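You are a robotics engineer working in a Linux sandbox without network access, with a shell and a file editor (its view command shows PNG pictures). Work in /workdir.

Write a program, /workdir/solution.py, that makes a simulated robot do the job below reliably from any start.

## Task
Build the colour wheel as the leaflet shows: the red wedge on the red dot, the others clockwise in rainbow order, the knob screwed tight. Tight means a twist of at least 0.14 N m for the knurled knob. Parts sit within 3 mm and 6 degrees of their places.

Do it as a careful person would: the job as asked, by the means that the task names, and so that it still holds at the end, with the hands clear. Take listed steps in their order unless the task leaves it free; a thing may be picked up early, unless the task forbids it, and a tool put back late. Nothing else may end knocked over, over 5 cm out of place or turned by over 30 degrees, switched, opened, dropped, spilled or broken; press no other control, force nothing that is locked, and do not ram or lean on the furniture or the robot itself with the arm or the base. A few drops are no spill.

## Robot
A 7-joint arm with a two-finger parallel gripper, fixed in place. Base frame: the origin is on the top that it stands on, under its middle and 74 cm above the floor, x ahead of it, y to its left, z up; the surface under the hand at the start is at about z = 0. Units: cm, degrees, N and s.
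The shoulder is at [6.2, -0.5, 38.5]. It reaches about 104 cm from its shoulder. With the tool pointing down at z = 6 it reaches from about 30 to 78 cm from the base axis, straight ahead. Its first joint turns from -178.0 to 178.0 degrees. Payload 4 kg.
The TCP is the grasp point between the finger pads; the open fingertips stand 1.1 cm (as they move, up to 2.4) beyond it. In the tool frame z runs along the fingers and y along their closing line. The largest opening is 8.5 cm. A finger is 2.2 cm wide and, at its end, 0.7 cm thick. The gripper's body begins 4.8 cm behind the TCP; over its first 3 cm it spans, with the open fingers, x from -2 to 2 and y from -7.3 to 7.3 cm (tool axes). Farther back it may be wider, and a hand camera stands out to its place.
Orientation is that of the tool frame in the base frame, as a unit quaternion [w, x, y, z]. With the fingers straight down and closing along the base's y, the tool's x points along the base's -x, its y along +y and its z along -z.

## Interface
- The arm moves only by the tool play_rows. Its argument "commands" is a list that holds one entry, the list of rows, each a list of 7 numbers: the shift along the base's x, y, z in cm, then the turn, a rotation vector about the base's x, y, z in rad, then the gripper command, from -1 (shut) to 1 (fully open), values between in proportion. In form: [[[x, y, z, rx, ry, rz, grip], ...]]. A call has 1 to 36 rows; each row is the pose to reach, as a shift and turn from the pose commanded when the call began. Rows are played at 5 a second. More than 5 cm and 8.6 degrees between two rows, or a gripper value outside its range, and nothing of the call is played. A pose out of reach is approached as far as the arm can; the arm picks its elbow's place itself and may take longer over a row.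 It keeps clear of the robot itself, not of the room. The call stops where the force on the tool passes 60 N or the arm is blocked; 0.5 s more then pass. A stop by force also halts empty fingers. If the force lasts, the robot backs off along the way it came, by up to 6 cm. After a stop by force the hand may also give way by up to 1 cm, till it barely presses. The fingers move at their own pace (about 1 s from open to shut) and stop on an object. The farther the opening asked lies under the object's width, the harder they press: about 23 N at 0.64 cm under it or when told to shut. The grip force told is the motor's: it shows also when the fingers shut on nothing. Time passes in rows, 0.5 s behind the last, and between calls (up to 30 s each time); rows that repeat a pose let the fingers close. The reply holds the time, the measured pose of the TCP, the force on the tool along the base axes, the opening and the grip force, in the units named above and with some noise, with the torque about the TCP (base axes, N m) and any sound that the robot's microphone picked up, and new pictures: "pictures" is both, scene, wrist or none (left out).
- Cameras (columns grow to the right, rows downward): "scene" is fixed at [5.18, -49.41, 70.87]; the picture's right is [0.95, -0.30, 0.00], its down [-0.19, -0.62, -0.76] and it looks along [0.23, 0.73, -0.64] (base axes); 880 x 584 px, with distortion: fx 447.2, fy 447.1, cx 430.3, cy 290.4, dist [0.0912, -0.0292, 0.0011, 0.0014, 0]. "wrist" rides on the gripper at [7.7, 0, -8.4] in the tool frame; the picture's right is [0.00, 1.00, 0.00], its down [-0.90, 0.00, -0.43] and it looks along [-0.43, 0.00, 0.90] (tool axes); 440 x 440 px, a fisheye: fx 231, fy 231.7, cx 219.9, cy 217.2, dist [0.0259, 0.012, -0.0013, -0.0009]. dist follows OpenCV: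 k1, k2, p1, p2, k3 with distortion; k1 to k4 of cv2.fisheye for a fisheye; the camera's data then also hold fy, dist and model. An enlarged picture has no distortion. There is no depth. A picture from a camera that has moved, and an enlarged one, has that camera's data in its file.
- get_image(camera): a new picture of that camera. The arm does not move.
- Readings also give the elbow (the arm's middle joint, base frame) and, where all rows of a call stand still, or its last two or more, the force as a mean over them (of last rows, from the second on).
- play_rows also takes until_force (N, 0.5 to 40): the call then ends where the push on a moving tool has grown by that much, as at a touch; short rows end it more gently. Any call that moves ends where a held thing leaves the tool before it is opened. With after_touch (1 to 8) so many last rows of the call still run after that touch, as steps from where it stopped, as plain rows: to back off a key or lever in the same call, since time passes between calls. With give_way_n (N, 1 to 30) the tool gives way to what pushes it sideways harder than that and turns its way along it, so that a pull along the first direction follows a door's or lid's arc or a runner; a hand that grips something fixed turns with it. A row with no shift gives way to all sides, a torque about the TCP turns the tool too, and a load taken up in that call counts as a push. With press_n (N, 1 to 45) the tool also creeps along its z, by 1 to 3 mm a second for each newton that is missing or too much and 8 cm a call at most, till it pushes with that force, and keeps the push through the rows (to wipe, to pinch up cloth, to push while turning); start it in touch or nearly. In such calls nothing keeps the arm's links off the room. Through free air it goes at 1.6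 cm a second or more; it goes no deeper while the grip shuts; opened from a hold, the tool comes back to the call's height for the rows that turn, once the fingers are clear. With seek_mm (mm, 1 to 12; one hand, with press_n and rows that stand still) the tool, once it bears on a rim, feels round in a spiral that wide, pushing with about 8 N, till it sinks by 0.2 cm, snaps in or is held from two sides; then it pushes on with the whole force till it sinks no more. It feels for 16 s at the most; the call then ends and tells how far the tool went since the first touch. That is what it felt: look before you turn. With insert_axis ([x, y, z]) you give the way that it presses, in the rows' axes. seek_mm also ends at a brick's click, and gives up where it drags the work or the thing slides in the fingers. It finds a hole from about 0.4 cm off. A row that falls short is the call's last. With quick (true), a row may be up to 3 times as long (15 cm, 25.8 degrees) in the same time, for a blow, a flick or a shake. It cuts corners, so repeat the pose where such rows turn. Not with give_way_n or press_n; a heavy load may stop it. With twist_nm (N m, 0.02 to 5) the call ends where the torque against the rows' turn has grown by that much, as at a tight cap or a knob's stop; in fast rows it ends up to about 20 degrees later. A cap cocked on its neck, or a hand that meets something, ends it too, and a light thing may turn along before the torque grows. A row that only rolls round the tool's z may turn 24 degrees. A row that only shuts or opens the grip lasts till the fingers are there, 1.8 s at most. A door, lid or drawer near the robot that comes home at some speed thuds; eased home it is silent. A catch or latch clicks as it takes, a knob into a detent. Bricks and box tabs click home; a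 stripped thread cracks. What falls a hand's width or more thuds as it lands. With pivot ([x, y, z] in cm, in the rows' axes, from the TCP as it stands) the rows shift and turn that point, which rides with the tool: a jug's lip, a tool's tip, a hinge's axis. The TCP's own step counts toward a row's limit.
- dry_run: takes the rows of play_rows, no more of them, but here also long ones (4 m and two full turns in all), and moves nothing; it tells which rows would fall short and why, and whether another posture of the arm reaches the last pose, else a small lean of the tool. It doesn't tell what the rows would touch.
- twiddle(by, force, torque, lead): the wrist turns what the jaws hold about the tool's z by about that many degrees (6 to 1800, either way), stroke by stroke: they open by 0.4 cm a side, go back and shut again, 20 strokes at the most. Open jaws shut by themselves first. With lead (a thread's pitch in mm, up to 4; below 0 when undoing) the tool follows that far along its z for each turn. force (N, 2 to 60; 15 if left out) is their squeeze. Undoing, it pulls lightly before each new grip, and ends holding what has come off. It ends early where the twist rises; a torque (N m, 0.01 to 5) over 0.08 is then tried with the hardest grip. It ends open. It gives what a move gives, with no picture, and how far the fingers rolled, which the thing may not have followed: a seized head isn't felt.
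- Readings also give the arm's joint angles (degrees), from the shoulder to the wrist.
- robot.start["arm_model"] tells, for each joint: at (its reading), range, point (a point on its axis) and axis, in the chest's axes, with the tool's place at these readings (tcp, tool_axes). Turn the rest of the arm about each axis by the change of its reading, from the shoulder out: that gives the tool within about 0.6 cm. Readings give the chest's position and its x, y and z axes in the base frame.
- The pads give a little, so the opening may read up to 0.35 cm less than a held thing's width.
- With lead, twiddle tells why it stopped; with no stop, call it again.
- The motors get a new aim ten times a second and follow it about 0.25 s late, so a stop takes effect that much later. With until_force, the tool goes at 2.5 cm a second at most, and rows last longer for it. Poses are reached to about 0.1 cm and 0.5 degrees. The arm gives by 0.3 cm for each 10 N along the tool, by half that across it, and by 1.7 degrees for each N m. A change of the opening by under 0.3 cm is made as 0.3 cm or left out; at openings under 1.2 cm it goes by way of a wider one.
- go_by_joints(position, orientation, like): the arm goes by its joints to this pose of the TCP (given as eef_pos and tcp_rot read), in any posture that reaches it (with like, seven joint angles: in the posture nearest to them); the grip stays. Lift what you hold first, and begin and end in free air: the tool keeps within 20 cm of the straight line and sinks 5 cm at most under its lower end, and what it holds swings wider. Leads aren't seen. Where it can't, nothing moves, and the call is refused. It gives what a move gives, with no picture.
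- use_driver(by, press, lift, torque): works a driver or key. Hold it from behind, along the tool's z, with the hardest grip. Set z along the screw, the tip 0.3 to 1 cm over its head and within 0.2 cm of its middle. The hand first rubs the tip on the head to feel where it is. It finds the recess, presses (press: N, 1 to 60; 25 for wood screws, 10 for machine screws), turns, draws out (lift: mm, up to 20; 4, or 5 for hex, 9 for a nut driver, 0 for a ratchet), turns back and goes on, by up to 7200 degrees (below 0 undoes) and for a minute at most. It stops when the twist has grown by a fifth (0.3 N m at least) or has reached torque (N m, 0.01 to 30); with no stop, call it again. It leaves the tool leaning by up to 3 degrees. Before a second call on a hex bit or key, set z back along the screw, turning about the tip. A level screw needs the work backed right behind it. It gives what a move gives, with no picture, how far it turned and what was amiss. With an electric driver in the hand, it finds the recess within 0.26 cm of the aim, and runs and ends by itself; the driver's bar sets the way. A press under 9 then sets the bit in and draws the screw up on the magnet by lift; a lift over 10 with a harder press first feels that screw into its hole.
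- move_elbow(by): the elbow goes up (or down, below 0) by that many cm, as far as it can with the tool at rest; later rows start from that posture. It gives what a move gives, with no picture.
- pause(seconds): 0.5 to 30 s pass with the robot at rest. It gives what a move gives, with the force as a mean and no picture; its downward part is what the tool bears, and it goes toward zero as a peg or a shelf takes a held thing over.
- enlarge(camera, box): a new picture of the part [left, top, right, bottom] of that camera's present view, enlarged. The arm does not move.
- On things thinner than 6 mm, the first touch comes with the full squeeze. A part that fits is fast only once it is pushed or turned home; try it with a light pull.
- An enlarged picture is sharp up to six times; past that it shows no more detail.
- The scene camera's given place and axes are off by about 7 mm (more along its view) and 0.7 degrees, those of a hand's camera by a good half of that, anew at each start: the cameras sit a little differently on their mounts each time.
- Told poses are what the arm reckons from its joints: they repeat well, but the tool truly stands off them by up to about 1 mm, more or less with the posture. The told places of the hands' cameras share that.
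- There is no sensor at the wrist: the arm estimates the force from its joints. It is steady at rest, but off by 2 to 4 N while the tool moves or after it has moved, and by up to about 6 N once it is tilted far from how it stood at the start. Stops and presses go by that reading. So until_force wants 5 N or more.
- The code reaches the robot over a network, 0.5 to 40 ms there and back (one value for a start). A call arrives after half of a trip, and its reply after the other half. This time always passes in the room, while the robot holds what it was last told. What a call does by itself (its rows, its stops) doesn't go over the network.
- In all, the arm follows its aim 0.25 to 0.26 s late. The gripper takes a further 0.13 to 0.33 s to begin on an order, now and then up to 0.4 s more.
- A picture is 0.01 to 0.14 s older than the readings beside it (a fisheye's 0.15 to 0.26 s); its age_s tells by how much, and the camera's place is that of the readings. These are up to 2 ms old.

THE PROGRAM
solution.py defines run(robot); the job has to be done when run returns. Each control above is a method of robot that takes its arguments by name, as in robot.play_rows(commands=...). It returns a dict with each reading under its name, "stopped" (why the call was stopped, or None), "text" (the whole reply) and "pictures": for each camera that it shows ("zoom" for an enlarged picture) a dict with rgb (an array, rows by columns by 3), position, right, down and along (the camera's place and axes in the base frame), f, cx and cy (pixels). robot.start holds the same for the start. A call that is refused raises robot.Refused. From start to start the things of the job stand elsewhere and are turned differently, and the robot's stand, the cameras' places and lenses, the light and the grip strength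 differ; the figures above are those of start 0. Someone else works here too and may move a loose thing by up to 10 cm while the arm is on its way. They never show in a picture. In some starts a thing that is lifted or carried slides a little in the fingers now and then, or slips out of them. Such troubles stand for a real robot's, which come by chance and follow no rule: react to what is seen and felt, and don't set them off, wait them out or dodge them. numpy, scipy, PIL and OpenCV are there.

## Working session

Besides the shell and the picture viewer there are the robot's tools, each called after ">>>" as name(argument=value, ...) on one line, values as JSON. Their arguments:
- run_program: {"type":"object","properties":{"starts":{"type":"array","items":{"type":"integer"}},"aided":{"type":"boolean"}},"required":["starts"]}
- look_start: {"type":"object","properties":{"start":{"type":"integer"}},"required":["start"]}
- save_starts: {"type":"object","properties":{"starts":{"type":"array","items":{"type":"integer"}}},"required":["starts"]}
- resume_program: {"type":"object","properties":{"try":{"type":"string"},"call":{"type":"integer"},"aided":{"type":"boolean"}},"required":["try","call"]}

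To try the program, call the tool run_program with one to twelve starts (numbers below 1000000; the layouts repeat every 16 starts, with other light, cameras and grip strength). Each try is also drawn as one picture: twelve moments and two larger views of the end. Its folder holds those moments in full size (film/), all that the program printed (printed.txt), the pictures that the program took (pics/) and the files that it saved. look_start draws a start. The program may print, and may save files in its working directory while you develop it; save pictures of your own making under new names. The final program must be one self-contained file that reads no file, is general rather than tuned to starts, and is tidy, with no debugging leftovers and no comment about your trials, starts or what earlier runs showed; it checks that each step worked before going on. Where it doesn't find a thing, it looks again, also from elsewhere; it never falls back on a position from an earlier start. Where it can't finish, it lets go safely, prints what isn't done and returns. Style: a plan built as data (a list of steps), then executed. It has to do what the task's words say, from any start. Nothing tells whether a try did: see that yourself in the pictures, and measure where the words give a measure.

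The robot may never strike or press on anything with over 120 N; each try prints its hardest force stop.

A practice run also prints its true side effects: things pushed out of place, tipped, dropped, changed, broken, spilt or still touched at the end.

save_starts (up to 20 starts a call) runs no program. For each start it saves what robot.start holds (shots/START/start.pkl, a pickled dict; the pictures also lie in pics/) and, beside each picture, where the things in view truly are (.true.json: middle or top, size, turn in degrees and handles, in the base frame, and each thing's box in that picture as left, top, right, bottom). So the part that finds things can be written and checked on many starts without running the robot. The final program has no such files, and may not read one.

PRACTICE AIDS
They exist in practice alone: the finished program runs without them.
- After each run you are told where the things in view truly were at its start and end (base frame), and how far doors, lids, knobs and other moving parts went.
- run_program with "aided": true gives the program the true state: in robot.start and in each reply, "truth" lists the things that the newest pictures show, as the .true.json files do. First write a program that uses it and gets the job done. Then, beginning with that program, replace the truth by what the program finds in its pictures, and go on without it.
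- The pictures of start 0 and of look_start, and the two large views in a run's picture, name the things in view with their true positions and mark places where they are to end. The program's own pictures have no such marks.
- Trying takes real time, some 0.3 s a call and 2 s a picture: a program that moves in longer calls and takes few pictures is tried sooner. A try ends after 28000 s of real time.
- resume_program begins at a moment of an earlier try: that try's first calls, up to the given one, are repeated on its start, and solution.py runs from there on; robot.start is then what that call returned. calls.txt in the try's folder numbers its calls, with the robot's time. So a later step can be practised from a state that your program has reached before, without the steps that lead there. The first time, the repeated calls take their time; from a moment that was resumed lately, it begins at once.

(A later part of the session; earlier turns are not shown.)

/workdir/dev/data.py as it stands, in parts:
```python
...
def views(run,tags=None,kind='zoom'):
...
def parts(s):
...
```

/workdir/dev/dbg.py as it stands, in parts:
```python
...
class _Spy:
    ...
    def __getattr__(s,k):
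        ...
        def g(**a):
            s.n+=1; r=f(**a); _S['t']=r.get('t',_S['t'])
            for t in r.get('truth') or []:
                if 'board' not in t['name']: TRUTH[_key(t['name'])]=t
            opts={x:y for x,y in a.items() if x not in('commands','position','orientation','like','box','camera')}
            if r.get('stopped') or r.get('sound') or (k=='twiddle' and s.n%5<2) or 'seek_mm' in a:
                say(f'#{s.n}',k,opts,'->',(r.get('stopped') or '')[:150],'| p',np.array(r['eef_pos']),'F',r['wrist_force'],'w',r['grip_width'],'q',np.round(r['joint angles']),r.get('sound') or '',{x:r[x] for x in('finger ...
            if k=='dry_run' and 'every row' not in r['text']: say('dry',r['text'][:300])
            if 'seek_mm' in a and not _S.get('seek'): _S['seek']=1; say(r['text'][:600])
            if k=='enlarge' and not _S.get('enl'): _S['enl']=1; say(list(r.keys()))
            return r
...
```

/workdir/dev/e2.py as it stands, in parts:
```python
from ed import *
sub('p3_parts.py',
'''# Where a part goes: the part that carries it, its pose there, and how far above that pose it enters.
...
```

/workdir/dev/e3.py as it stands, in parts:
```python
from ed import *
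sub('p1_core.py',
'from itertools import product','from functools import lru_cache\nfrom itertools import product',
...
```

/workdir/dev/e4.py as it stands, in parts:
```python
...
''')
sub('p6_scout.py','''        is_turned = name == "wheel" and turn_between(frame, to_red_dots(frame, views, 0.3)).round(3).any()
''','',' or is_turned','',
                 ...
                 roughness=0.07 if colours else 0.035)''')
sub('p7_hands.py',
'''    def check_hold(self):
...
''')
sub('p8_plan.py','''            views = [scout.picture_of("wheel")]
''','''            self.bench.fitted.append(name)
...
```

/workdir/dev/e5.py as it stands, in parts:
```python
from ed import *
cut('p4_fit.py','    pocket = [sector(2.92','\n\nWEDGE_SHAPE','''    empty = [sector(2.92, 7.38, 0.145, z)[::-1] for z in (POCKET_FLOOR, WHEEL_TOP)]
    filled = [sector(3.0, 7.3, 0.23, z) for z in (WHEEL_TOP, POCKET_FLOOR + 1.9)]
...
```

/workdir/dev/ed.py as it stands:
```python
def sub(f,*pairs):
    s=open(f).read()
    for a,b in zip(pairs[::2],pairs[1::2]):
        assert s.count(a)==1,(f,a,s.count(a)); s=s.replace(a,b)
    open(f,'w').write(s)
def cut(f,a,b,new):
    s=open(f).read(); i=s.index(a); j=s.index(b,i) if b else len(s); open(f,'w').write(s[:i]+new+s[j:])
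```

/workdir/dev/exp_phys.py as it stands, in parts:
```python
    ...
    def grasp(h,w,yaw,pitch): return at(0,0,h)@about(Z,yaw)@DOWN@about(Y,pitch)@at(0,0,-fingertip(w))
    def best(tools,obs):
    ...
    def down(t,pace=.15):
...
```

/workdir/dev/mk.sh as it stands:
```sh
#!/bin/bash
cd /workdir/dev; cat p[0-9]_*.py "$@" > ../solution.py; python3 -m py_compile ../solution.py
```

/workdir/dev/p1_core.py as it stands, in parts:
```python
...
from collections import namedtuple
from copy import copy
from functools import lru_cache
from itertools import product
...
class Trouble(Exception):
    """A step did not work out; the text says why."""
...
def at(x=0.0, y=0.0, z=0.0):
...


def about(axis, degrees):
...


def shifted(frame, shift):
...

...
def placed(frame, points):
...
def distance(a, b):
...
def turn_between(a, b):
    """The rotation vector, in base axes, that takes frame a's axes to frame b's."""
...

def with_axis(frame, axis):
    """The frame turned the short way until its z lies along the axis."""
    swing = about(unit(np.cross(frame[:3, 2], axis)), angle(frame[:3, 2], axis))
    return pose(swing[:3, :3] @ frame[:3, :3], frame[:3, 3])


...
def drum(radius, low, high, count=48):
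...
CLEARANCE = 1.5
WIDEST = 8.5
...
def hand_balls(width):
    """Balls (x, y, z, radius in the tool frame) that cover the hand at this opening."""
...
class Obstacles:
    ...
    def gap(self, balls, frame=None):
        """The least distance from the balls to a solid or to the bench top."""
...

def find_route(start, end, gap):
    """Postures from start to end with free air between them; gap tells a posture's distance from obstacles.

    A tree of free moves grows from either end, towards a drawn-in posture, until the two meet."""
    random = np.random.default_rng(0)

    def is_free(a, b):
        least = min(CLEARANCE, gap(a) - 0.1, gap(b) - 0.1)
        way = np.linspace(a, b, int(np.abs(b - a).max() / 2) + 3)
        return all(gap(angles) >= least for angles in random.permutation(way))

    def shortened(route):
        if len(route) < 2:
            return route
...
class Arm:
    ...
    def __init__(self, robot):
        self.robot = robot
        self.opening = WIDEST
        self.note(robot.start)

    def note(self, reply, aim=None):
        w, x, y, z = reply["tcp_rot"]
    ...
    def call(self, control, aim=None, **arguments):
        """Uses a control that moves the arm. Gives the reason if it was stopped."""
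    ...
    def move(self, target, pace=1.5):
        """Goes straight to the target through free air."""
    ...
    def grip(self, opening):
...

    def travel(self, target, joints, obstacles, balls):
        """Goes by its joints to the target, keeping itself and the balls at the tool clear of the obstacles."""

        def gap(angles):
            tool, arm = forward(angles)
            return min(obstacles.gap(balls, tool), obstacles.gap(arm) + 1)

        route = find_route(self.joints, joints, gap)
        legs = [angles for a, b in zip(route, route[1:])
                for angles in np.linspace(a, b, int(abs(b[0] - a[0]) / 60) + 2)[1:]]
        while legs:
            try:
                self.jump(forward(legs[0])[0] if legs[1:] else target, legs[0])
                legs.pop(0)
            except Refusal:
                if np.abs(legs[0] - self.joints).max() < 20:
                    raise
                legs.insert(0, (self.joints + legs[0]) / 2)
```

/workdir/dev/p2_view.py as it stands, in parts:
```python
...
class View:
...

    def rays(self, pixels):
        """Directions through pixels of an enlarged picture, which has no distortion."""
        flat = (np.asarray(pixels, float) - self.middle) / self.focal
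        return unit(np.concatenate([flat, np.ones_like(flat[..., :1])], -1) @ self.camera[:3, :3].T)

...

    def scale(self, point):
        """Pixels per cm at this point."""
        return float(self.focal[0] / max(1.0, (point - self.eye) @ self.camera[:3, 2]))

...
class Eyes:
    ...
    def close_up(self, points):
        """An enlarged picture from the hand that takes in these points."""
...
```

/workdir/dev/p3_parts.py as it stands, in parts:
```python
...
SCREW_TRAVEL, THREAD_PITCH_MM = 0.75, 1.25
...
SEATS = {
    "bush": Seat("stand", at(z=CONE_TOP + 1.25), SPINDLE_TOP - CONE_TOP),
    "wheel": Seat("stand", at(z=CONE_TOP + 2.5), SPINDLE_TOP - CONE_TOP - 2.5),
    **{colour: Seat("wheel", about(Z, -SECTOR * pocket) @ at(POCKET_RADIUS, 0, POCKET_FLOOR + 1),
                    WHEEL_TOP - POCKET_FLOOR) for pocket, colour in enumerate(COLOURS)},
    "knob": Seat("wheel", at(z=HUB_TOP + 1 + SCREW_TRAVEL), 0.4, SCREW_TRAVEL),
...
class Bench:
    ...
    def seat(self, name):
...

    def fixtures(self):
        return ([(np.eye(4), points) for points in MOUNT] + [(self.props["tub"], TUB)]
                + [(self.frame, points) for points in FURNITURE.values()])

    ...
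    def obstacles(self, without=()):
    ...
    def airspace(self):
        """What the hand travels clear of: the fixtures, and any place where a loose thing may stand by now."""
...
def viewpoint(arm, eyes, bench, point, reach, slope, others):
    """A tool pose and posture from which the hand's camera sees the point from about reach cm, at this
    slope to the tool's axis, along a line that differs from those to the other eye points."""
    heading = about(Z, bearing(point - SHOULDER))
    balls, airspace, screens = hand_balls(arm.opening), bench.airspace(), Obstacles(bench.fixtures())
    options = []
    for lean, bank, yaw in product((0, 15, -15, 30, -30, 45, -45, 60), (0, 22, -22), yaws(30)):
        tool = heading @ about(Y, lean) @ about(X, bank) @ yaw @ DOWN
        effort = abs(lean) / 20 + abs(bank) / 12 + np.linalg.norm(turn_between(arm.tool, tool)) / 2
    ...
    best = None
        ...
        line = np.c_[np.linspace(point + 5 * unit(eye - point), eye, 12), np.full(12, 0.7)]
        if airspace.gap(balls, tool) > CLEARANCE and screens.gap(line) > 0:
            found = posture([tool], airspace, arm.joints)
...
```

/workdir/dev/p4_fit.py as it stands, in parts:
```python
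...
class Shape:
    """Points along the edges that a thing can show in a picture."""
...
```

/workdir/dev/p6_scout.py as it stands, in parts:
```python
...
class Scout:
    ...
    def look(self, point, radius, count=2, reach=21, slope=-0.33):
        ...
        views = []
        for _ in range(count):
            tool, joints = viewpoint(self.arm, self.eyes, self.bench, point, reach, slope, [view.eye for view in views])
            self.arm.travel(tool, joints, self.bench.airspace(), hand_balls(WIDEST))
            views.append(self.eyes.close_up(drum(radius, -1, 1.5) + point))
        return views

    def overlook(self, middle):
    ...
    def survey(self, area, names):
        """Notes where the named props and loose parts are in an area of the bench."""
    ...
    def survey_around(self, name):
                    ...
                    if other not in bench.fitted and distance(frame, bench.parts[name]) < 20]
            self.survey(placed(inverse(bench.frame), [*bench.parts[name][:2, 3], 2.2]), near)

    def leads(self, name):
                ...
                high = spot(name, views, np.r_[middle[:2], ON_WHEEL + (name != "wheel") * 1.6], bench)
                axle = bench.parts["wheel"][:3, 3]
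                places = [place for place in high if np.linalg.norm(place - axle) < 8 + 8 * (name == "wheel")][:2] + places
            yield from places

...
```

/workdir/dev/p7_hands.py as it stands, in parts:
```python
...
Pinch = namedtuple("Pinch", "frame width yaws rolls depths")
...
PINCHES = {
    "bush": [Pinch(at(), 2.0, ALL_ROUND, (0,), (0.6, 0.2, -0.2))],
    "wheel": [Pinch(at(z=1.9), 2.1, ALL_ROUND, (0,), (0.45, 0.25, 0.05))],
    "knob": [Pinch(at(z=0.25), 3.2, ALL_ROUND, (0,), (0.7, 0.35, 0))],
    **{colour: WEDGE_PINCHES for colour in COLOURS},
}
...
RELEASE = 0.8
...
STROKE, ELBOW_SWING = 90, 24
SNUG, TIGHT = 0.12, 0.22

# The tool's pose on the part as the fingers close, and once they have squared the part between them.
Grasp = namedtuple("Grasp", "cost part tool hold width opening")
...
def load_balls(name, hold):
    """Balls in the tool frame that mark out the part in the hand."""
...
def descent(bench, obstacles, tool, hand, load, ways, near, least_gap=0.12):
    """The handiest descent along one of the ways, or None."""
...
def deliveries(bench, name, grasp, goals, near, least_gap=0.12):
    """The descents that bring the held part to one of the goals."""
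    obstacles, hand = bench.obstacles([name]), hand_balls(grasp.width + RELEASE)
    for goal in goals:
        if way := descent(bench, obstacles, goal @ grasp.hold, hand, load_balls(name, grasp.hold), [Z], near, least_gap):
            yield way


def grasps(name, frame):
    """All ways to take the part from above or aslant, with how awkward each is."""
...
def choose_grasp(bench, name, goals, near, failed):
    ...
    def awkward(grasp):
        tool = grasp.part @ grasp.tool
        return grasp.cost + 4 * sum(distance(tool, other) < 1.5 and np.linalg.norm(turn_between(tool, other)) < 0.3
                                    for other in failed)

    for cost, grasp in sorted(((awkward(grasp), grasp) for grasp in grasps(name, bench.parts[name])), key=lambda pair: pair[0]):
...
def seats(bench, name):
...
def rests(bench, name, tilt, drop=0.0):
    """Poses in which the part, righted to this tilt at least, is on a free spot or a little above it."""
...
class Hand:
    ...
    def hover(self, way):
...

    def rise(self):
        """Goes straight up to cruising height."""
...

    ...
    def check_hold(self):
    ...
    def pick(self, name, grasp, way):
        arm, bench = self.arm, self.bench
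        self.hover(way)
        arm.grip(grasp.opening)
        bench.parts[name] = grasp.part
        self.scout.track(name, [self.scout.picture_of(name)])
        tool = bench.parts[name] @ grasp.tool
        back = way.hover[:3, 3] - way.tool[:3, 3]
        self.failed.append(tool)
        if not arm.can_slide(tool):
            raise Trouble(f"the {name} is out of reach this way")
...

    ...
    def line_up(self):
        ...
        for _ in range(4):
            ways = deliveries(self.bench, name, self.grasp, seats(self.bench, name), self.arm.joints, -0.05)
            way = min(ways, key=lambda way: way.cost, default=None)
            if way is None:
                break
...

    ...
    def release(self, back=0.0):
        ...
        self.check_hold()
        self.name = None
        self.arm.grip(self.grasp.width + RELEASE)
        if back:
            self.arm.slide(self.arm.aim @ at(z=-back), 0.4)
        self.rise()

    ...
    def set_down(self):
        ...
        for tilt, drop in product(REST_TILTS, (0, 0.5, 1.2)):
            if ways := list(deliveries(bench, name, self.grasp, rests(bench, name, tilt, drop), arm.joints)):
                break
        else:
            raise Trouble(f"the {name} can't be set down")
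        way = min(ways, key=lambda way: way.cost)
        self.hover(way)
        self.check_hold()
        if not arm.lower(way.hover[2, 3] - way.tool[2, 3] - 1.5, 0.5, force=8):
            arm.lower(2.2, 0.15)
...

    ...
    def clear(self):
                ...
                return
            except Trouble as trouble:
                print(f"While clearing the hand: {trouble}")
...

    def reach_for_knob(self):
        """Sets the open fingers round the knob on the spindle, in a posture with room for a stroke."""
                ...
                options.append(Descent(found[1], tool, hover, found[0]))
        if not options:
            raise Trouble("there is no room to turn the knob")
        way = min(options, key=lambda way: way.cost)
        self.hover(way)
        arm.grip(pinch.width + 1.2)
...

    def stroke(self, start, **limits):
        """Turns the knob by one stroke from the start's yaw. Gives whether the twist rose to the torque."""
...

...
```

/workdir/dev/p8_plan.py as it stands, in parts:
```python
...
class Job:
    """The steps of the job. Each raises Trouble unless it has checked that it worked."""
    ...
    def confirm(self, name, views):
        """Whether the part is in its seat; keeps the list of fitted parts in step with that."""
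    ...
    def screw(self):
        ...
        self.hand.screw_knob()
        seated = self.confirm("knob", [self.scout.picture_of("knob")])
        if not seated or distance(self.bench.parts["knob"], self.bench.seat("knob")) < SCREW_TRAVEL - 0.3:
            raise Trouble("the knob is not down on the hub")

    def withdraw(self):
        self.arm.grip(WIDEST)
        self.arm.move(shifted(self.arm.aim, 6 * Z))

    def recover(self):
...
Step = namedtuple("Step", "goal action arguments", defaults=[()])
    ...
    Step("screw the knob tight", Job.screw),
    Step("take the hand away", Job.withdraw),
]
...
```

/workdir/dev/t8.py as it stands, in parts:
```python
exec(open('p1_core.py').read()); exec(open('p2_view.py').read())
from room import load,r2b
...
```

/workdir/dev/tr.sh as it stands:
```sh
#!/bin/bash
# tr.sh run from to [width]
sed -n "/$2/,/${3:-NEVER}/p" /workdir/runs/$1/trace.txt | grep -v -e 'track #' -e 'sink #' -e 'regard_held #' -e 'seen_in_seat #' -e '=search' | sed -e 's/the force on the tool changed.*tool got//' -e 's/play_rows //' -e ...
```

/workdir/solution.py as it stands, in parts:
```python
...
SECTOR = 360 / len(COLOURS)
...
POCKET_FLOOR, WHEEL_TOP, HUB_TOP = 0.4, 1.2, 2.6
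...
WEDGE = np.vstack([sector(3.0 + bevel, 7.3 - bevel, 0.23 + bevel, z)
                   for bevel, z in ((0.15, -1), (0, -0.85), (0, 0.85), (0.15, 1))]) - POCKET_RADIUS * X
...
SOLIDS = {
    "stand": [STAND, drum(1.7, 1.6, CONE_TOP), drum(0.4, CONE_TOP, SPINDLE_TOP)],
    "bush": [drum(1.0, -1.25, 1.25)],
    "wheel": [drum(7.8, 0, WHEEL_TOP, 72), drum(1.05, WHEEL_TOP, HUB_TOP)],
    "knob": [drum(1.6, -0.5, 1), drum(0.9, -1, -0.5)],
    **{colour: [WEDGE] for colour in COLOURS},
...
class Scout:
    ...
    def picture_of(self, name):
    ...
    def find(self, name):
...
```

```bash
cd /workdir/runs; for r in 021_*; do echo $r $(grep 'twist at the wrist' $r/trace.txt | sed -e "s/.*'torque': \([0-9.]*\).*rolled': \([0-9.-]*\).*/\1:\2/") $(grep -c . $r/calls.txt) $(grep -c twiddle $r/calls.txt); done; grep -h -o -i 'sound.*\|thud[a-z]*\|crack[a-z]*\|click[a-z]*' 02*/trace.txt | sort | uniq -c; cd ../dev; ./tr.sh 020_start13 'STEP put the blue' 'STEP put the purple' 150 | tail -32
```

```text
021_start100 0.12:42.0 0.22:2.0 483 27
021_start102 0.12:63.0 0.22:2.0 459 25
021_start103 0.12:63.0 0.22:2.0 534 26
021_start105 0.12:63.0 0.22:2.0 437 25
021_start106 0.12:63.0 0.22:17.0 485 25
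021_start108 0.12:11.0 0.22:1.0 451 26
021_start110 0.12:63.0 0.22:11.0 451 25
021_start111 0.12:63.0 0.22:2.0 461 25
021_start97 0.12:63.0 0.22:11.0 413 25
021_start98 0.12:63.0 0.22:2.0 478 25
   679  STEP put the blue wedge in its pocket #326
   679  examine #326 blue [27.25 16.05  2.2 ]
   686   =identify blue v[76, 77] m0.67 [27.44 16.3   2.31] t0.2 y-9.3 err[-0.06 -0.    0.11] T0 dy-0.3 
   686  =choose_grasp blue goals1 z7.0 c1.4+1.9 w4.3 o6.1 pitch14 roll0 tilt14 q[ 49.  33.   0. 124.  12.  36.  21.] 
   686  pick #330 blue
   699   =track [27.47 16.29  2.25] t0.1 y-9.3 err[-0.03 -0.01  0.05] T0 dy-0.3 
   714  =pick w4.29 
   724  =track [32.03 49.51  5.57] t0.4 y61.7 err[-0.07 -0.09  0.07] T0 dy-0.3 
   724   =refine steady m0.74 d[-0.02  0.04 -0.07] r[-0.51  0.48  0.15] 
   724  =regard_held [27.   50.88 12.93] t1.4 y165.1 err[-0.   -0.02  0.13] T1 dy0.1 
   740   #354 {uf6} -> stopped in row 5:  | p [26.95 50.38  9.11] F [-1.6, 0.8, 1.4] w 4.29 q [  74.   48.   11.  103.  -36.   18. -139.]  {}
   740  =sink True short[-0.    0.07  0.01] 
   746  =track [32.05 49.54  5.54] t0.1 y66.9 err[-0.05 -0.06  0.04] T0 dy4.9 
   746  =seen_in_seat False err[-0.12 -0.44  0.04] T0 dy4.7 
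   746  recover #358 
   746  STEP put the blue wedge in its pocket #358
   746  examine #358 wheel [32.05 49.54  5.54]
   752   =identify wheel v[82, 83] m0.41 [32.08 49.53  5.56] t0.3 y61.4 err[-0.03 -0.06  0.06] T0 dy-0.6 
   752   =track [32.08 49.53  5.54] t0.2 y61.3 err[-0.03 -0.07  0.04] T0 dy-0.7 
   752  =seen_in_seat True err[0.02 0.04 0.02] T0 dy-0.8 
   752  STEP put the purple wedge in its pocket #362
```

```bash
cd /workdir/dev; mkdir -p old/v21; cp p[0-9]_*.py old/v21/; cat > e_fix.py <<'E'
from ed import *
sub('p1_core.py',
'''def with_axis(frame, axis):''',
'''def alike(a, b, span):
    """Whether two poses lie within the span and point much the same way."""
    return distance(a, b) < span and np.linalg.norm(turn_between(a, b)) < 0.3


def with_axis(frame, axis):''',
'''        self.opening = WIDEST
        self.note(robot.start)
''','''        self.opening = WIDEST
        self.barred = []
        self.note(robot.start)
''',
'''    def travel(self, target, joints, obstacles, balls):
        """Goes by its joints to the target, keeping itself and the balls at the tool clear of the obstacles."""
''','''    def is_barred(self, target):
        """Whether the robot has refused to go to a pose like this one."""
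        return any(alike(target, other, 8) for other in self.barred)

    def travel(self, target, joints, obstacles, balls):
        """Goes by its joints to the target, keeping itself and the balls at the tool clear of the obstacles."""
''',
'''        route = find_route(self.joints, joints, gap)
''','''        route = find_route(self.joints, joints, gap, np.random.default_rng(len(self.barred)))
''',
'''                if np.abs(legs[0] - self.joints).max() < 20:
                    raise
''','''                if np.abs(legs[0] - self.joints).max() < 20:
                    self.barred.append(target)
                    raise
''',
'''def find_route(start, end, gap):''','''def find_route(start, end, gap, random):''',
'''until the two meet."""
    random = np.random.default_rng(0)
''','''until the two meet."""
''',
'''from copy import copy
''','''from contextlib import suppress
from copy import copy
''')
cut('p2_view.py','    def rays(self, pixels):','    def scale(self, point):','')
sub('p3_parts.py',
'''        if airspace.gap(balls, tool) > CLEARANCE and screens.gap(line) > 0:''',
'''        if airspace.gap(balls, tool) > CLEARANCE and screens.gap(line) > 0 and not arm.is_barred(tool):''')
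sub('p6_scout.py',
'''        for _ in range(count):
            tool, joints = viewpoint(self.arm, self.eyes, self.bench, point, reach, slope, [view.eye for view in views])
            self.arm.travel(tool, joints, self.bench.airspace(), hand_balls(WIDEST))
            views.append(self.eyes.close_up(drum(radius, -1, 1.5) + point))
        return views
''','''        for _ in range(count + 5):
            tool, joints = viewpoint(self.arm, self.eyes, self.bench, point, reach, slope, [view.eye for view in views])
            with suppress(Refusal):
                self.arm.travel(tool, joints, self.bench.airspace(), hand_balls(WIDEST))
                views.append(self.eyes.close_up(drum(radius, -1, 1.5) + point))
            if len(views) == count:
                return views
        raise Trouble("the arm finds no way to a viewpoint")
''',
'''            self.survey(placed(inverse(bench.frame), [*bench.parts[name][:2, 3], 2.2]), near)
''','''            with suppress(Trouble):
                self.survey(placed(inverse(bench.frame), [*bench.parts[name][:2, 3], 2.2]), near)
''')
sub('p7_hands.py',
'''        tool = grasp.part @ grasp.tool
        return grasp.cost + 4 * sum(distance(tool, other) < 1.5 and np.linalg.norm(turn_between(tool, other)) < 0.3
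                                    for other in failed)
''','''        return grasp.cost + 4 * sum(alike(grasp.part @ grasp.tool, other, 1.5) for other in failed)
''',
'''        arm, bench = self.arm, self.bench
        self.hover(way)
        arm.grip(grasp.opening)
''','''        arm, bench = self.arm, self.bench
        self.failed.append(way.tool)
        self.hover(way)
        arm.grip(grasp.opening)
''',
'''        back = way.hover[:3, 3] - way.tool[:3, 3]
        self.failed.append(tool)
''','''        back = way.hover[:3, 3] - way.tool[:3, 3]
''',
'''    def rise(self):''','''    def handiest(self, ways):
        """The cheapest of the descents, or None. Those that the robot has refused before come last."""
        return min(ways, key=lambda way: (self.arm.is_barred(way.hover), way.cost), default=None)

    def rise(self):''',
'''            ways = deliveries(self.bench, name, self.grasp, seats(self.bench, name), self.arm.joints, -0.05)
            way = min(ways, key=lambda way: way.cost, default=None)
''','''            way = self.handiest(deliveries(self.bench, name, self.grasp, seats(self.bench, name), self.arm.joints, -0.05))
''',
'''            if ways := list(deliveries(bench, name, self.grasp, rests(bench, name, tilt, drop), arm.joints)):
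''','''            if way := self.handiest(deliveries(bench, name, self.grasp, rests(bench, name, tilt, drop), arm.joints)):
''',
'''        way = min(ways, key=lambda way: way.cost)
        self.hover(way)
        self.check_hold()
''','''        self.hover(way)
        self.check_hold()
''',
'''        if not options:
            raise Trouble("there is no room to turn the knob")
        way = min(options, key=lambda way: way.cost)
''','''        if (way := self.handiest(options)) is None:
            raise Trouble("there is no room to turn the knob")
''',
'''        self.name = None
        self.arm.grip(WIDEST)
''','''        self.name = None
        with suppress(Trouble):
            self.arm.grip(WIDEST)
''')
cut('p7_hands.py','    def stroke(self, start, **limits):',None,'''    def stroke(self, hold, **limits):
        """Turns the knob by one stroke and follows it down its thread. Gives whether the twist rose to the torque."""
        arm, bench = self.arm, self.bench
        arm.move(bench.parts["knob"] @ hold, 2.8)
        stopped = arm.call("twiddle", by=STROKE, lead=THREAD_PITCH_MM, **limits)
        arm.opening = arm.width
        if stopped and "twist" not in stopped:
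            raise Trouble(f"turning the knob was stopped: {stopped}")
        bench.parts["knob"] = shifted(bench.parts["knob"], -np.clip(bench.travel_left("knob"), 0, STROKE_FALL) * Z)
        return bool(stopped)

    def screw_knob(self):
        """Runs the knob down with a light grip until it seats, then tightens it."""
        self.reach_for_knob()
        hold = inverse(self.bench.parts["knob"]) @ self.arm.aim
        try:
            if not any(self.stroke(hold, force=15, torque=SNUG) for _ in range(int(1.6 * SCREW_TRAVEL / STROKE_FALL))):
                raise Trouble("the knob does not come home")
            if not any(self.stroke(hold, force=40, torque=TIGHT) for _ in range(2)):
                raise Trouble("the knob does not take the twist")
        finally:
            self.arm.grip(PINCHES["knob"][0].width + 2)
        self.rise()
''')
sub('p7_hands.py','''SNUG, TIGHT = 0.12, 0.22
''','''STROKE_FALL = THREAD_PITCH_MM / 10 * STROKE / 360
# Twists (N m) at which the knob counts as seated, and as tight with some margin.
SNUG, TIGHT = 0.12, 0.22
''')
sub('p3_parts.py','''    def fixtures(self):''','''    def travel_left(self, name):
        """How far a fitted part has yet to be screwed down."""
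        return SEATS[name].travel - (self.seat(name)[2, 3] - self.parts[name][2, 3])

    def fixtures(self):''')
sub('p8_plan.py',
'''        if not seated or distance(self.bench.parts["knob"], self.bench.seat("knob")) < SCREW_TRAVEL - 0.3:
            raise Trouble("the knob is not down on the hub")

    def withdraw(self):
        self.arm.grip(WIDEST)
        self.arm.move(shifted(self.arm.aim, 6 * Z))
''','''        if not seated or self.bench.travel_left("knob") > 0.3:
            raise Trouble("the knob is not down on the hub")
''',
'''    Step("take the hand away", Job.withdraw),''','''    Step("stand back and check the wedges again", Job.inspect),''',
'''            except Trouble as trouble:''','''            except (Trouble, robot.Refused) as trouble:''')
sub('dbg.py',"(k=='twiddle' and s.n%5<2)","(k=='twiddle' and s.n%8<2)")
E
python3 e_fix.py; ./mk.sh; python3 - <<'E'
import re,ast
s=open('/workdir/solution.py').read()
t=ast.parse(s)
names=set()
for n in ast.walk(t):
    if isinstance(n,(ast.FunctionDef,ast.ClassDef)): names.add(n.name)
for n in t.body:
    if isinstance(n,ast.Assign):
        for x in ast.walk(n.targets[0]):
            if isinstance(x,ast.Name): names.add(x.id)
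    if isinstance(n,(ast.Import,ast.ImportFrom)):
        for a in n.names: names.add(a.asname or a.name)
for n in sorted(names):
    if len(re.findall(r'\b'+n+r'\b',s))<2: print('unused',n)
for i,l in enumerate(s.split('\n')):
    if len(l)>120: print(i+1,len(l))
E
python3 -m pyflakes ../solution.py 2>&1 | head; grep -n 'find_route' t2*.py | head -5; cat t24.py | head -50
```

```text
105 123
716 122
1206 123
1284 122
1336 121
1350 124
1362 128
1370 122
1502 122
python3.13: No module named pyflakes
t28.py:13:print(np.array(find_route(arm.joints,j,gap)))
# offline planning over all layouts, with a kinematic stand-in for the arm
from data import *
import _all as A
class FA(Arm):
    def __init__(s,q): s.joints=np.array(q,float); s.tool=s.aim=forward(s.joints)[0]; s.opening=WIDEST; s.n=0; s.top=0
    def jump(s,t,j):
        s.top=max(s.top,*[forward(q)[0][2,3] for q in np.linspace(s.joints,j,8)]); s.joints=j; s.tool=s.aim=t; s.n+=1
from h import log
V=log('017_start1'); eyes=types.SimpleNamespace(mounting=V[18].l['mounting'])
def full(s):
    P=parts(s)
    if s==1 and 'bush' not in P: P['bush']=(at(-2.8,23,1.25),0)
    return P
def trial(s,rng=None):
    b=Bench(bench_frame(s)); P=full(s); b.parts={n:f for n,(f,t) in P.items()}; b.parts['stand']=at(*b.parts['stand'][:2,3])
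    b.parts['wheel']=at(0,0,1.2-b.parts['wheel'][2,3])@b.parts['wheel']
    for n,(f,t) in P.items():
        if t: b.parts[n]=grounded(n,pose(f[:3,:3],[*f[:2,3],3.3 if t<50 else 2.2])@about(X,0)); b.parts[n][2,3]={'bush':2.45}.get(n,2.2)
    a=FA(load(s)['joint angles']); out=[]
    def go(t,j,balls,what):
        c=time.time(); n=a.n; a.top=0; z=max(a.tool[2,3],t[2,3])
        try: a.travel(t,j,b.airspace(),balls)
        except Trouble as e: out.append(f'!!{what}:{e}'); a.jump(t,j)
        if time.time()-c>1.5 or a.n-n>3 or a.top>z+6: out.append(f'{what}:+{a.top-z:.0f}cm,{a.n-n}legs,{time.time()-c:.1f}s')
    def look(p,n,reach,slope,what):
        E=[]
        for _ in range(n):
            c=time.time()
            try: t,j=viewpoint(a,eyes,b,p,reach,slope,E)
            except Trouble as e: out.append(f'!!{what}:{e}'); return
            if time.time()-c>2: out.append(f'vp {what} {time.time()-c:.1f}s')
            go(t,j,hand_balls(WIDEST),'look '+what); E.append((t@eyes.mounting)[:3,3])
    look(b.parts['stand'][:3,3]+2*Z,3,26,-.33,'stand')
    for ar in (WEDGE_AREA,WHEEL_AREA): look(placed(b.frame,ar),2,34,-.14,'area')
    for n in ('bush','wheel',*COLOURS,'knob'):
        look(b.parts[n][:3,3],2,19+extent(n)/2,-.33,n)
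        c=time.time(); plan=choose_grasp(b,n,seats(b,n),a.joints,[])
        if time.time()-c>3: out.append(f'grasp {n} {time.time()-c:.0f}s')
        if plan is None: out.append(f'stage {n}')
        else:
            g,w=plan
            if g.cost+w.cost>5: out.append(f'{n} c{g.cost:.1f}+{w.cost:.1f}')
            go(w.hover,w.joints,hand_balls(WIDEST),'to '+n)
            d=min(deliveries(b,n,g,seats(b,n),a.joints),key=lambda w:w.cost)
            go(d.hover,d.joints,np.vstack([hand_balls(g.width),load_balls(n,g.hold)]),'carry '+n)
        b.parts[n]=b.seat(n); b.fitted.append(n)
    print(s,'legs',a.n,*out,sep=' | ',flush=True)
if __name__=='__main__':
    for s in map(int,sys.argv[1:]): trial(s)
```

```bash
cd /workdir/dev; cat > e_fix2.py <<'E'
from ed import *
sub('p8_plan.py',
'''        seated = self.confirm("knob", [self.scout.picture_of("knob")])
        if not seated or self.bench.travel_left("knob") > 0.3:
''','''        if not self.confirm("knob", self.scout.find("wheel")) or self.bench.travel_left("knob") > 0.3:
''',
'stand back and check the wedges again','check the wedges again')
sub('t24.py','s.n=0; s.top=0\n    def jump','s.n=0; s.top=0; s.barred=[]\n    def jump')
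E
python3 e_fix2.py; ./mk.sh; awk 'length>120{print FNR": "$0}' ../solution.py; python3 t24.py 1 10
```

```text
105:     corners = np.array([(1, 1, 0), (-1, 1, 0), (-1, -1, 0), (1, -1, 0)]) * [width / 2 - rounding, length / 2 - rounding, 0]
716:     return Shape([drum(7.8, 0, POCKET_FLOOR), SOLIDS["wheel"][1], *[placed(SEATS[name].pose, WEDGE) for name in colours]],
1206:                 places = [place for place in high if np.linalg.norm(place - axle) < 8 + 8 * (name == "wheel")][:2] + places
1284:                  *[Pinch(at(0.37, -0.56 * side) @ about(Z, side * SECTOR / 2), 5.33, (0, 180), (0, 6, -6), (0.3, 0, -0.3))
1336:         if way := descent(bench, obstacles, goal @ grasp.hold, hand, load_balls(name, grasp.hold), [Z], near, least_gap):
1350:                     yield Grasp(cost, part, square @ about(X, roll) @ back, square @ back, pinch.width, pinch.width + spare)
1362:     for cost, grasp in sorted(((awkward(grasp), grasp) for grasp in grasps(name, bench.parts[name])), key=lambda pair: pair[0]):
1370:         if way and (best is None or cost + way.cost < best[0]) and any(deliveries(bench, name, grasp, goals, way.joints)):
1502:             way = self.handiest(deliveries(self.bench, name, self.grasp, seats(self.bench, name), self.arm.joints, -0.05))
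1 | legs | 54 | bush c4.7+10.3
10 | legs | 48 | yellow c1.7+4.8 | blue c1.4+4.3
```

```bash
cd /workdir/dev; cat > e_fix3.py <<'E'
from ed import *
sub('p1_core.py',
'''    corners = np.array([(1, 1, 0), (-1, 1, 0), (-1, -1, 0), (1, -1, 0)]) * [width / 2 - rounding, length / 2 - rounding, 0]
''','''    half = width / 2 - rounding, length / 2 - rounding, 0
    corners = np.array([(1, 1, 0), (-1, 1, 0), (-1, -1, 0), (1, -1, 0)]) * half
''')
sub('p4_fit.py',
'''    return Shape([drum(7.8, 0, POCKET_FLOOR), SOLIDS["wheel"][1], *[placed(SEATS[name].pose, WEDGE) for name in colours]],
''','''    wedges = [placed(SEATS[name].pose, WEDGE) for name in colours]
    return Shape([drum(7.8, 0, POCKET_FLOOR), SOLIDS["wheel"][1], *wedges],
''')
sub('p6_scout.py',
'''                axle = bench.parts["wheel"][:3, 3]
                places = [place for place in high if np.linalg.norm(place - axle) < 8 + 8 * (name == "wheel")][:2] + places
''','''                axle, span = bench.parts["wheel"][:3, 3], 16 if name == "wheel" else 8
                places = [place for place in high if np.linalg.norm(place - axle) < span][:2] + places
''')
sub('p7_hands.py',
'''                 *[Pinch(at(0.37, -0.56 * side) @ about(Z, side * SECTOR / 2), 5.33, (0, 180), (0, 6, -6), (0.3, 0, -0.3))
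                   for side in (1, -1)],
''','''                 *[Pinch(at(0.37, -0.56 * side) @ about(Z, side * SECTOR / 2), 5.33, (0, 180), (0, 6, -6),
                         (0.3, 0, -0.3)) for side in (1, -1)],
''',
'''    obstacles, hand = bench.obstacles([name]), hand_balls(grasp.width + RELEASE)
    for goal in goals:
        if way := descent(bench, obstacles, goal @ grasp.hold, hand, load_balls(name, grasp.hold), [Z], near, least_gap):
''','''    obstacles, hand, load = bench.obstacles([name]), hand_balls(grasp.width + RELEASE), load_balls(name, grasp.hold)
    for goal in goals:
        if way := descent(bench, obstacles, goal @ grasp.hold, hand, load, [Z], near, least_gap):
''',
'''                    yield Grasp(cost, part, square @ about(X, roll) @ back, square @ back, pinch.width, pinch.width + spare)
''','''                    yield Grasp(cost, part, square @ about(X, roll) @ back, square @ back,
                                pinch.width, pinch.width + spare)
''',
'''    for cost, grasp in sorted(((awkward(grasp), grasp) for grasp in grasps(name, bench.parts[name])), key=lambda pair: pair[0]):
''','''    options = [(awkward(grasp), grasp) for grasp in grasps(name, bench.parts[name])]
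    for cost, grasp in sorted(options, key=lambda option: option[0]):
''',
'''        if way and (best is None or cost + way.cost < best[0]) and any(deliveries(bench, name, grasp, goals, way.joints)):
''','''        is_better = way and (best is None or cost + way.cost < best[0])
        if is_better and any(deliveries(bench, name, grasp, goals, way.joints)):
''',
'''            way = self.handiest(deliveries(self.bench, name, self.grasp, seats(self.bench, name), self.arm.joints, -0.05))
''','''            goals = seats(self.bench, name)
            way = self.handiest(deliveries(self.bench, name, self.grasp, goals, self.arm.joints, least_gap=-0.05))
''')
E
python3 e_fix3.py; ./mk.sh; awk 'length>120{print FNR": "$0}' ../solution.py; python3 t24.py 1 10; ./mk.sh dbg.py
```

```text
1 | legs | 54 | bush c4.7+10.3
10 | legs | 48 | yellow c1.7+4.8 | blue c1.4+4.3
```

>>> run_program(starts=[106,100,203,215], aided=true)

```text
start 106: the program ran to its end; ended at 3230 s after 1602 calls; force stops 0; side effects: none; picture: runs/022_start106/film.png
truly, at the start (base frame, cm): spindle stand middle [39.4, -25.8, 4.6], turned 151.0 degrees; brass bush middle [64.0, -15.5, 1.3], turned 6.0 degrees; pocket wheel middle [66.8, -35.7, 2.5], turned 75.0 degrees; red wedge middle [6.3, -36.4, 2.2], turned -172.0 degrees; orange wedge middle [24.9, -27.8, 2.2], turned -18.0 degrees; yellow wedge middle [13.8, -40.7, 2.2], turned -176.0 degrees; green wedge middle [13.8, -23.1, 2.2], turned 175.0 degrees; teal wedge middle [21.7, -39.5, 2.2], turned -24.0 degrees; blue wedge middle [6.3, -27.4, 2.2], turned 171.0 degrees; purple wedge middle [13.8, -31.9, 2.2], turned -177.0 degrees; knurled knob middle [62.6, -21.4, 2.2], turned -135.0 degrees; wheel board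 middle [63.8, -31.9, 0.6], turned -180.0 degrees; colour wheel leaflet middle [39.8, -58.5, 13.3], turned -180.0 degrees
truly, at the end (base frame, cm): spindle stand middle [39.4, -25.8, 4.6], turned 151.0 degrees; pocket wheel middle [39.4, -25.8, 6.8], turned 124.0 degrees; red wedge middle [35.2, -28.6, 6.9], turned 124.0 degrees; orange wedge middle [34.6, -24.2, 6.9], turned 72.0 degrees; yellow wedge middle [37.6, -21.1, 6.9], turned 21.0 degrees; green wedge middle [42.0, -21.3, 6.9], turned -30.0 degrees; teal wedge middle [44.6, -25.1, 6.9], turned -82.0 degrees; blue wedge middle [43.2, -29.3, 6.9], turned -134.0 degrees; purple wedge middle [39.1, -31.0, 6.9], turned 175.0 degrees; knurled knob middle [39.5, -25.8, 9.1], turned -90.0 degrees; wedge board middle [13.8, -32.0, 0.6], turned -180.0 degrees; wheel board middle [63.8, -32.3, 0.6], turned -178.0 degrees; colour wheel leaflet middle [39.8, -58.5, 13.3], turned -180.0 degrees
Could not put the wheel on the spindle yet: the part slipped from the fingers
Could not put the green wedge in its pocket yet: the part slipped from the fingers
Could not put the knob on the spindle yet: the part slipped from the fingers
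Could not put the knob on the spindle yet: the knob did not go into its seat
Could not put the knob on the spindle yet: the knob is not seen in its seat
Could not put the knob on the spindle yet: the knob is no longer where it was
Could not put the knob on the spindle yet: the knob was not found
Could not put the knob on the spindle yet: the knob was not found
Could not put the knob on the spindle yet: the knob is no longer where it was
Could not put the knob on the spindle yet: the knob is no longer where it was
Could not put the knob on the spindle yet: the knob is no longer where it was
Could not put the knob on the spindle yet: the knob was not found
Could not put the knob on the spindle yet: the knob was not found
Could not put the knob on the spindle yet: the knob was not found
Not done: put the knob on the spindle; screw the knob tight; check the wedges again

start 100: the program ran to its end; ended at 1216 s after 513 calls; force stops 0; side effects: none; picture: runs/022_start100/film.png
truly, at the start (base frame, cm): spindle stand middle [45.7, 14.2, 4.6], turned 36.0 degrees; brass bush middle [75.4, 39.5, 1.3], turned 107.0 degrees; pocket wheel middle [74.0, 21.0, 2.5], turned -118.0 degrees; red wedge middle [33.8, -17.8, 2.2], turned -127.0 degrees; orange wedge middle [40.5, 0.4, 2.2], turned 65.0 degrees; yellow wedge middle [44.1, -17.0, 2.2], turned -15.0 degrees; green wedge middle [32.3, 8.1, 1.6], turned 178.0 degrees; teal wedge middle [47.0, -6.1, 2.2], turned 116.0 degrees; blue wedge middle [27.4, -11.4, 2.2], turned -144.0 degrees; purple wedge middle [38.0, -9.4, 2.2], turned 35.0 degrees; knurled knob middle [59.3, 34.3, 1.2], turned -22.0 degrees; wedge board middle [35.9, -9.3, 0.6], turned -135.0 degrees; colour wheel leaflet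 middle [73.4, -9.4, 13.3], turned -135.0 degrees
truly, at the end (base frame, cm): spindle stand middle [45.5, 15.0, 4.6], turned 36.0 degrees; pocket wheel middle [45.5, 15.0, 6.8], turned 176.0 degrees; red wedge middle [45.2, 9.9, 6.9], turned 176.0 degrees; orange wedge middle [41.3, 12.0, 6.9], turned 125.0 degrees; yellow wedge middle [40.6, 16.4, 6.9], turned 74.0 degrees; green wedge middle [43.5, 19.8, 6.9], turned 22.0 degrees; teal wedge middle [48.0, 19.5, 6.9], turned -29.0 degrees; blue wedge middle [50.5, 15.8, 6.9], turned -81.0 degrees; purple wedge middle [49.3, 11.5, 6.9], turned -133.0 degrees; knurled knob middle [45.5, 15.0, 9.2], turned -68.0 degrees; wedge board middle [35.9, -9.3, 0.6], turned -135.0 degrees; colour wheel leaflet middle [73.4, -9.4, 13.3], turned -135.0 degrees; wheel board middle [71.2, 26.1, 0.6], turned -135.0 degrees
Could not put the bush on the spindle yet: the part slipped from the fingers
Could not put the knob on the spindle yet: the part slipped from the fingers
Could not put the knob on the spindle yet: the knob is not seen in its seat
The colour wheel is built and its knob is tight.

start 203: the program ran to its end; ended at 1063 s after 444 calls; force stops 0; side effects: none; picture: runs/022_start203/film.png
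truly, at the start (base frame, cm): spindle stand middle [21.4, 44.3, 4.6], turned 165.0 degrees; brass bush middle [17.6, 80.7, 1.3], turned 144.0 degrees; pocket wheel middle [36.4, 62.9, 2.5], turned 94.0 degrees; red wedge middle [35.7, 10.5, 2.2], turned -48.0 degrees; orange wedge middle [31.7, 30.3, 2.2], turned 121.0 degrees; yellow wedge middle [40.8, 18.8, 2.2], turned -86.0 degrees; green wedge middle [21.4, 19.7, 2.2], turned 88.0 degrees; teal wedge middle [39.5, 27.7, 2.2], turned -81.0 degrees; blue wedge middle [27.5, 11.3, 2.2], turned -99.0 degrees; purple wedge middle [32.0, 21.8, 2.2], turned -140.0 degrees; knurled knob middle [17.9, 64.2, 1.5], turned -57.0 degrees; wedge board middle [32.0, 18.8, 0.6], turned -90.0 degrees
truly, at the end (base frame, cm): spindle stand middle [21.4, 44.4, 4.6], turned 165.0 degrees; pocket wheel middle [21.4, 44.4, 6.8], turned 90.0 degrees; red wedge middle [16.3, 44.4, 6.9], turned 91.0 degrees; orange wedge middle [18.2, 48.4, 6.9], turned 39.0 degrees; yellow wedge middle [22.5, 49.5, 6.9], turned -13.0 degrees; green wedge middle [26.1, 46.6, 6.9], turned -65.0 degrees; teal wedge middle [26.0, 42.2, 6.9], turned -116.0 degrees; blue wedge middle [22.6, 39.4, 6.9], turned -168.0 degrees; purple wedge middle [18.2, 40.4, 6.9], turned 141.0 degrees; knurled knob middle [21.4, 44.4, 9.2], turned -68.0 degrees; wedge board middle [32.0, 18.8, 0.6], turned -90.0 degrees; wheel board middle [31.9, 68.8, 0.6], turned -90.0 degrees; colour wheel leaflet middle [58.5, 44.8, 13.3], turned -90.0 degrees
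Could not check the wedges yet: not in its pocket at first: green
The colour wheel is built and its knob is tight.

start 215: the program ran to its end; ended at 1140 s after 466 calls; force stops 0; side effects: none; picture: runs/022_start215/film.png
truly, at the start (base frame, cm): spindle stand middle [33.1, 45.5, 4.6], turned -10.0 degrees; brass bush middle [13.8, 69.5, 1.3], turned 139.0 degrees; pocket wheel middle [35.9, 68.8, 2.5], turned -40.0 degrees; red wedge middle [36.5, 11.3, 2.2], turned -82.0 degrees; orange wedge middle [28.1, 29.8, 2.2], turned -32.0 degrees; yellow wedge middle [44.3, 9.0, 2.2], turned -23.0 degrees; green wedge middle [23.2, 18.8, 2.2], turned -95.0 degrees; teal wedge middle [39.3, 27.5, 2.2], turned -136.0 degrees; blue wedge middle [27.5, 11.3, 2.2], turned -99.0 degrees; purple wedge middle [32.0, 18.8, 2.2], turned -87.0 degrees; knurled knob middle [20.0, 62.7, 2.2], turned -146.0 degrees
truly, at the end (base frame, cm): pocket wheel middle [33.1, 45.5, 6.8], turned -31.0 degrees; red wedge middle [35.8, 49.9, 6.9], turned -31.0 degrees; orange wedge middle [38.2, 46.2, 6.9], turned -83.0 degrees; yellow wedge middle [36.8, 41.9, 6.9], turned -133.0 degrees; green wedge middle [32.7, 40.4, 6.9], turned 175.0 degrees; teal wedge middle [28.8, 42.6, 6.9], turned 124.0 degrees; blue wedge middle [28.2, 47.1, 6.9], turned 73.0 degrees; purple wedge middle [31.2, 50.3, 6.9], turned 21.0 degrees; knurled knob middle [33.1, 45.4, 9.2], turned -144.0 degrees; wheel board middle [31.9, 68.8, 0.6], turned -90.0 degrees; colour wheel leaflet middle [58.5, 44.8, 13.3], turned -90.0 degrees; wedge board middle [32.0, 18.8, 0.6], turned -90.0 degrees; blue t-shirt middle [43.9, 93.6, 3.5], its own corners (two of the hem, then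 the upper outer ends) [[35.8, 94.1, 0.2], [43.4, 95.9, 0.1], [45.5, 83.7, 0.1], [37.8, 100.9, 0.3]], the middle of its top edge [53.1, 88.3, 0.2], 17% lying open
Could not put the yellow wedge in its pocket yet: the part slipped from the fingers
Could not put the purple wedge in its pocket yet: the part slipped from the fingers
The colour wheel is built and its knob is tight.
```

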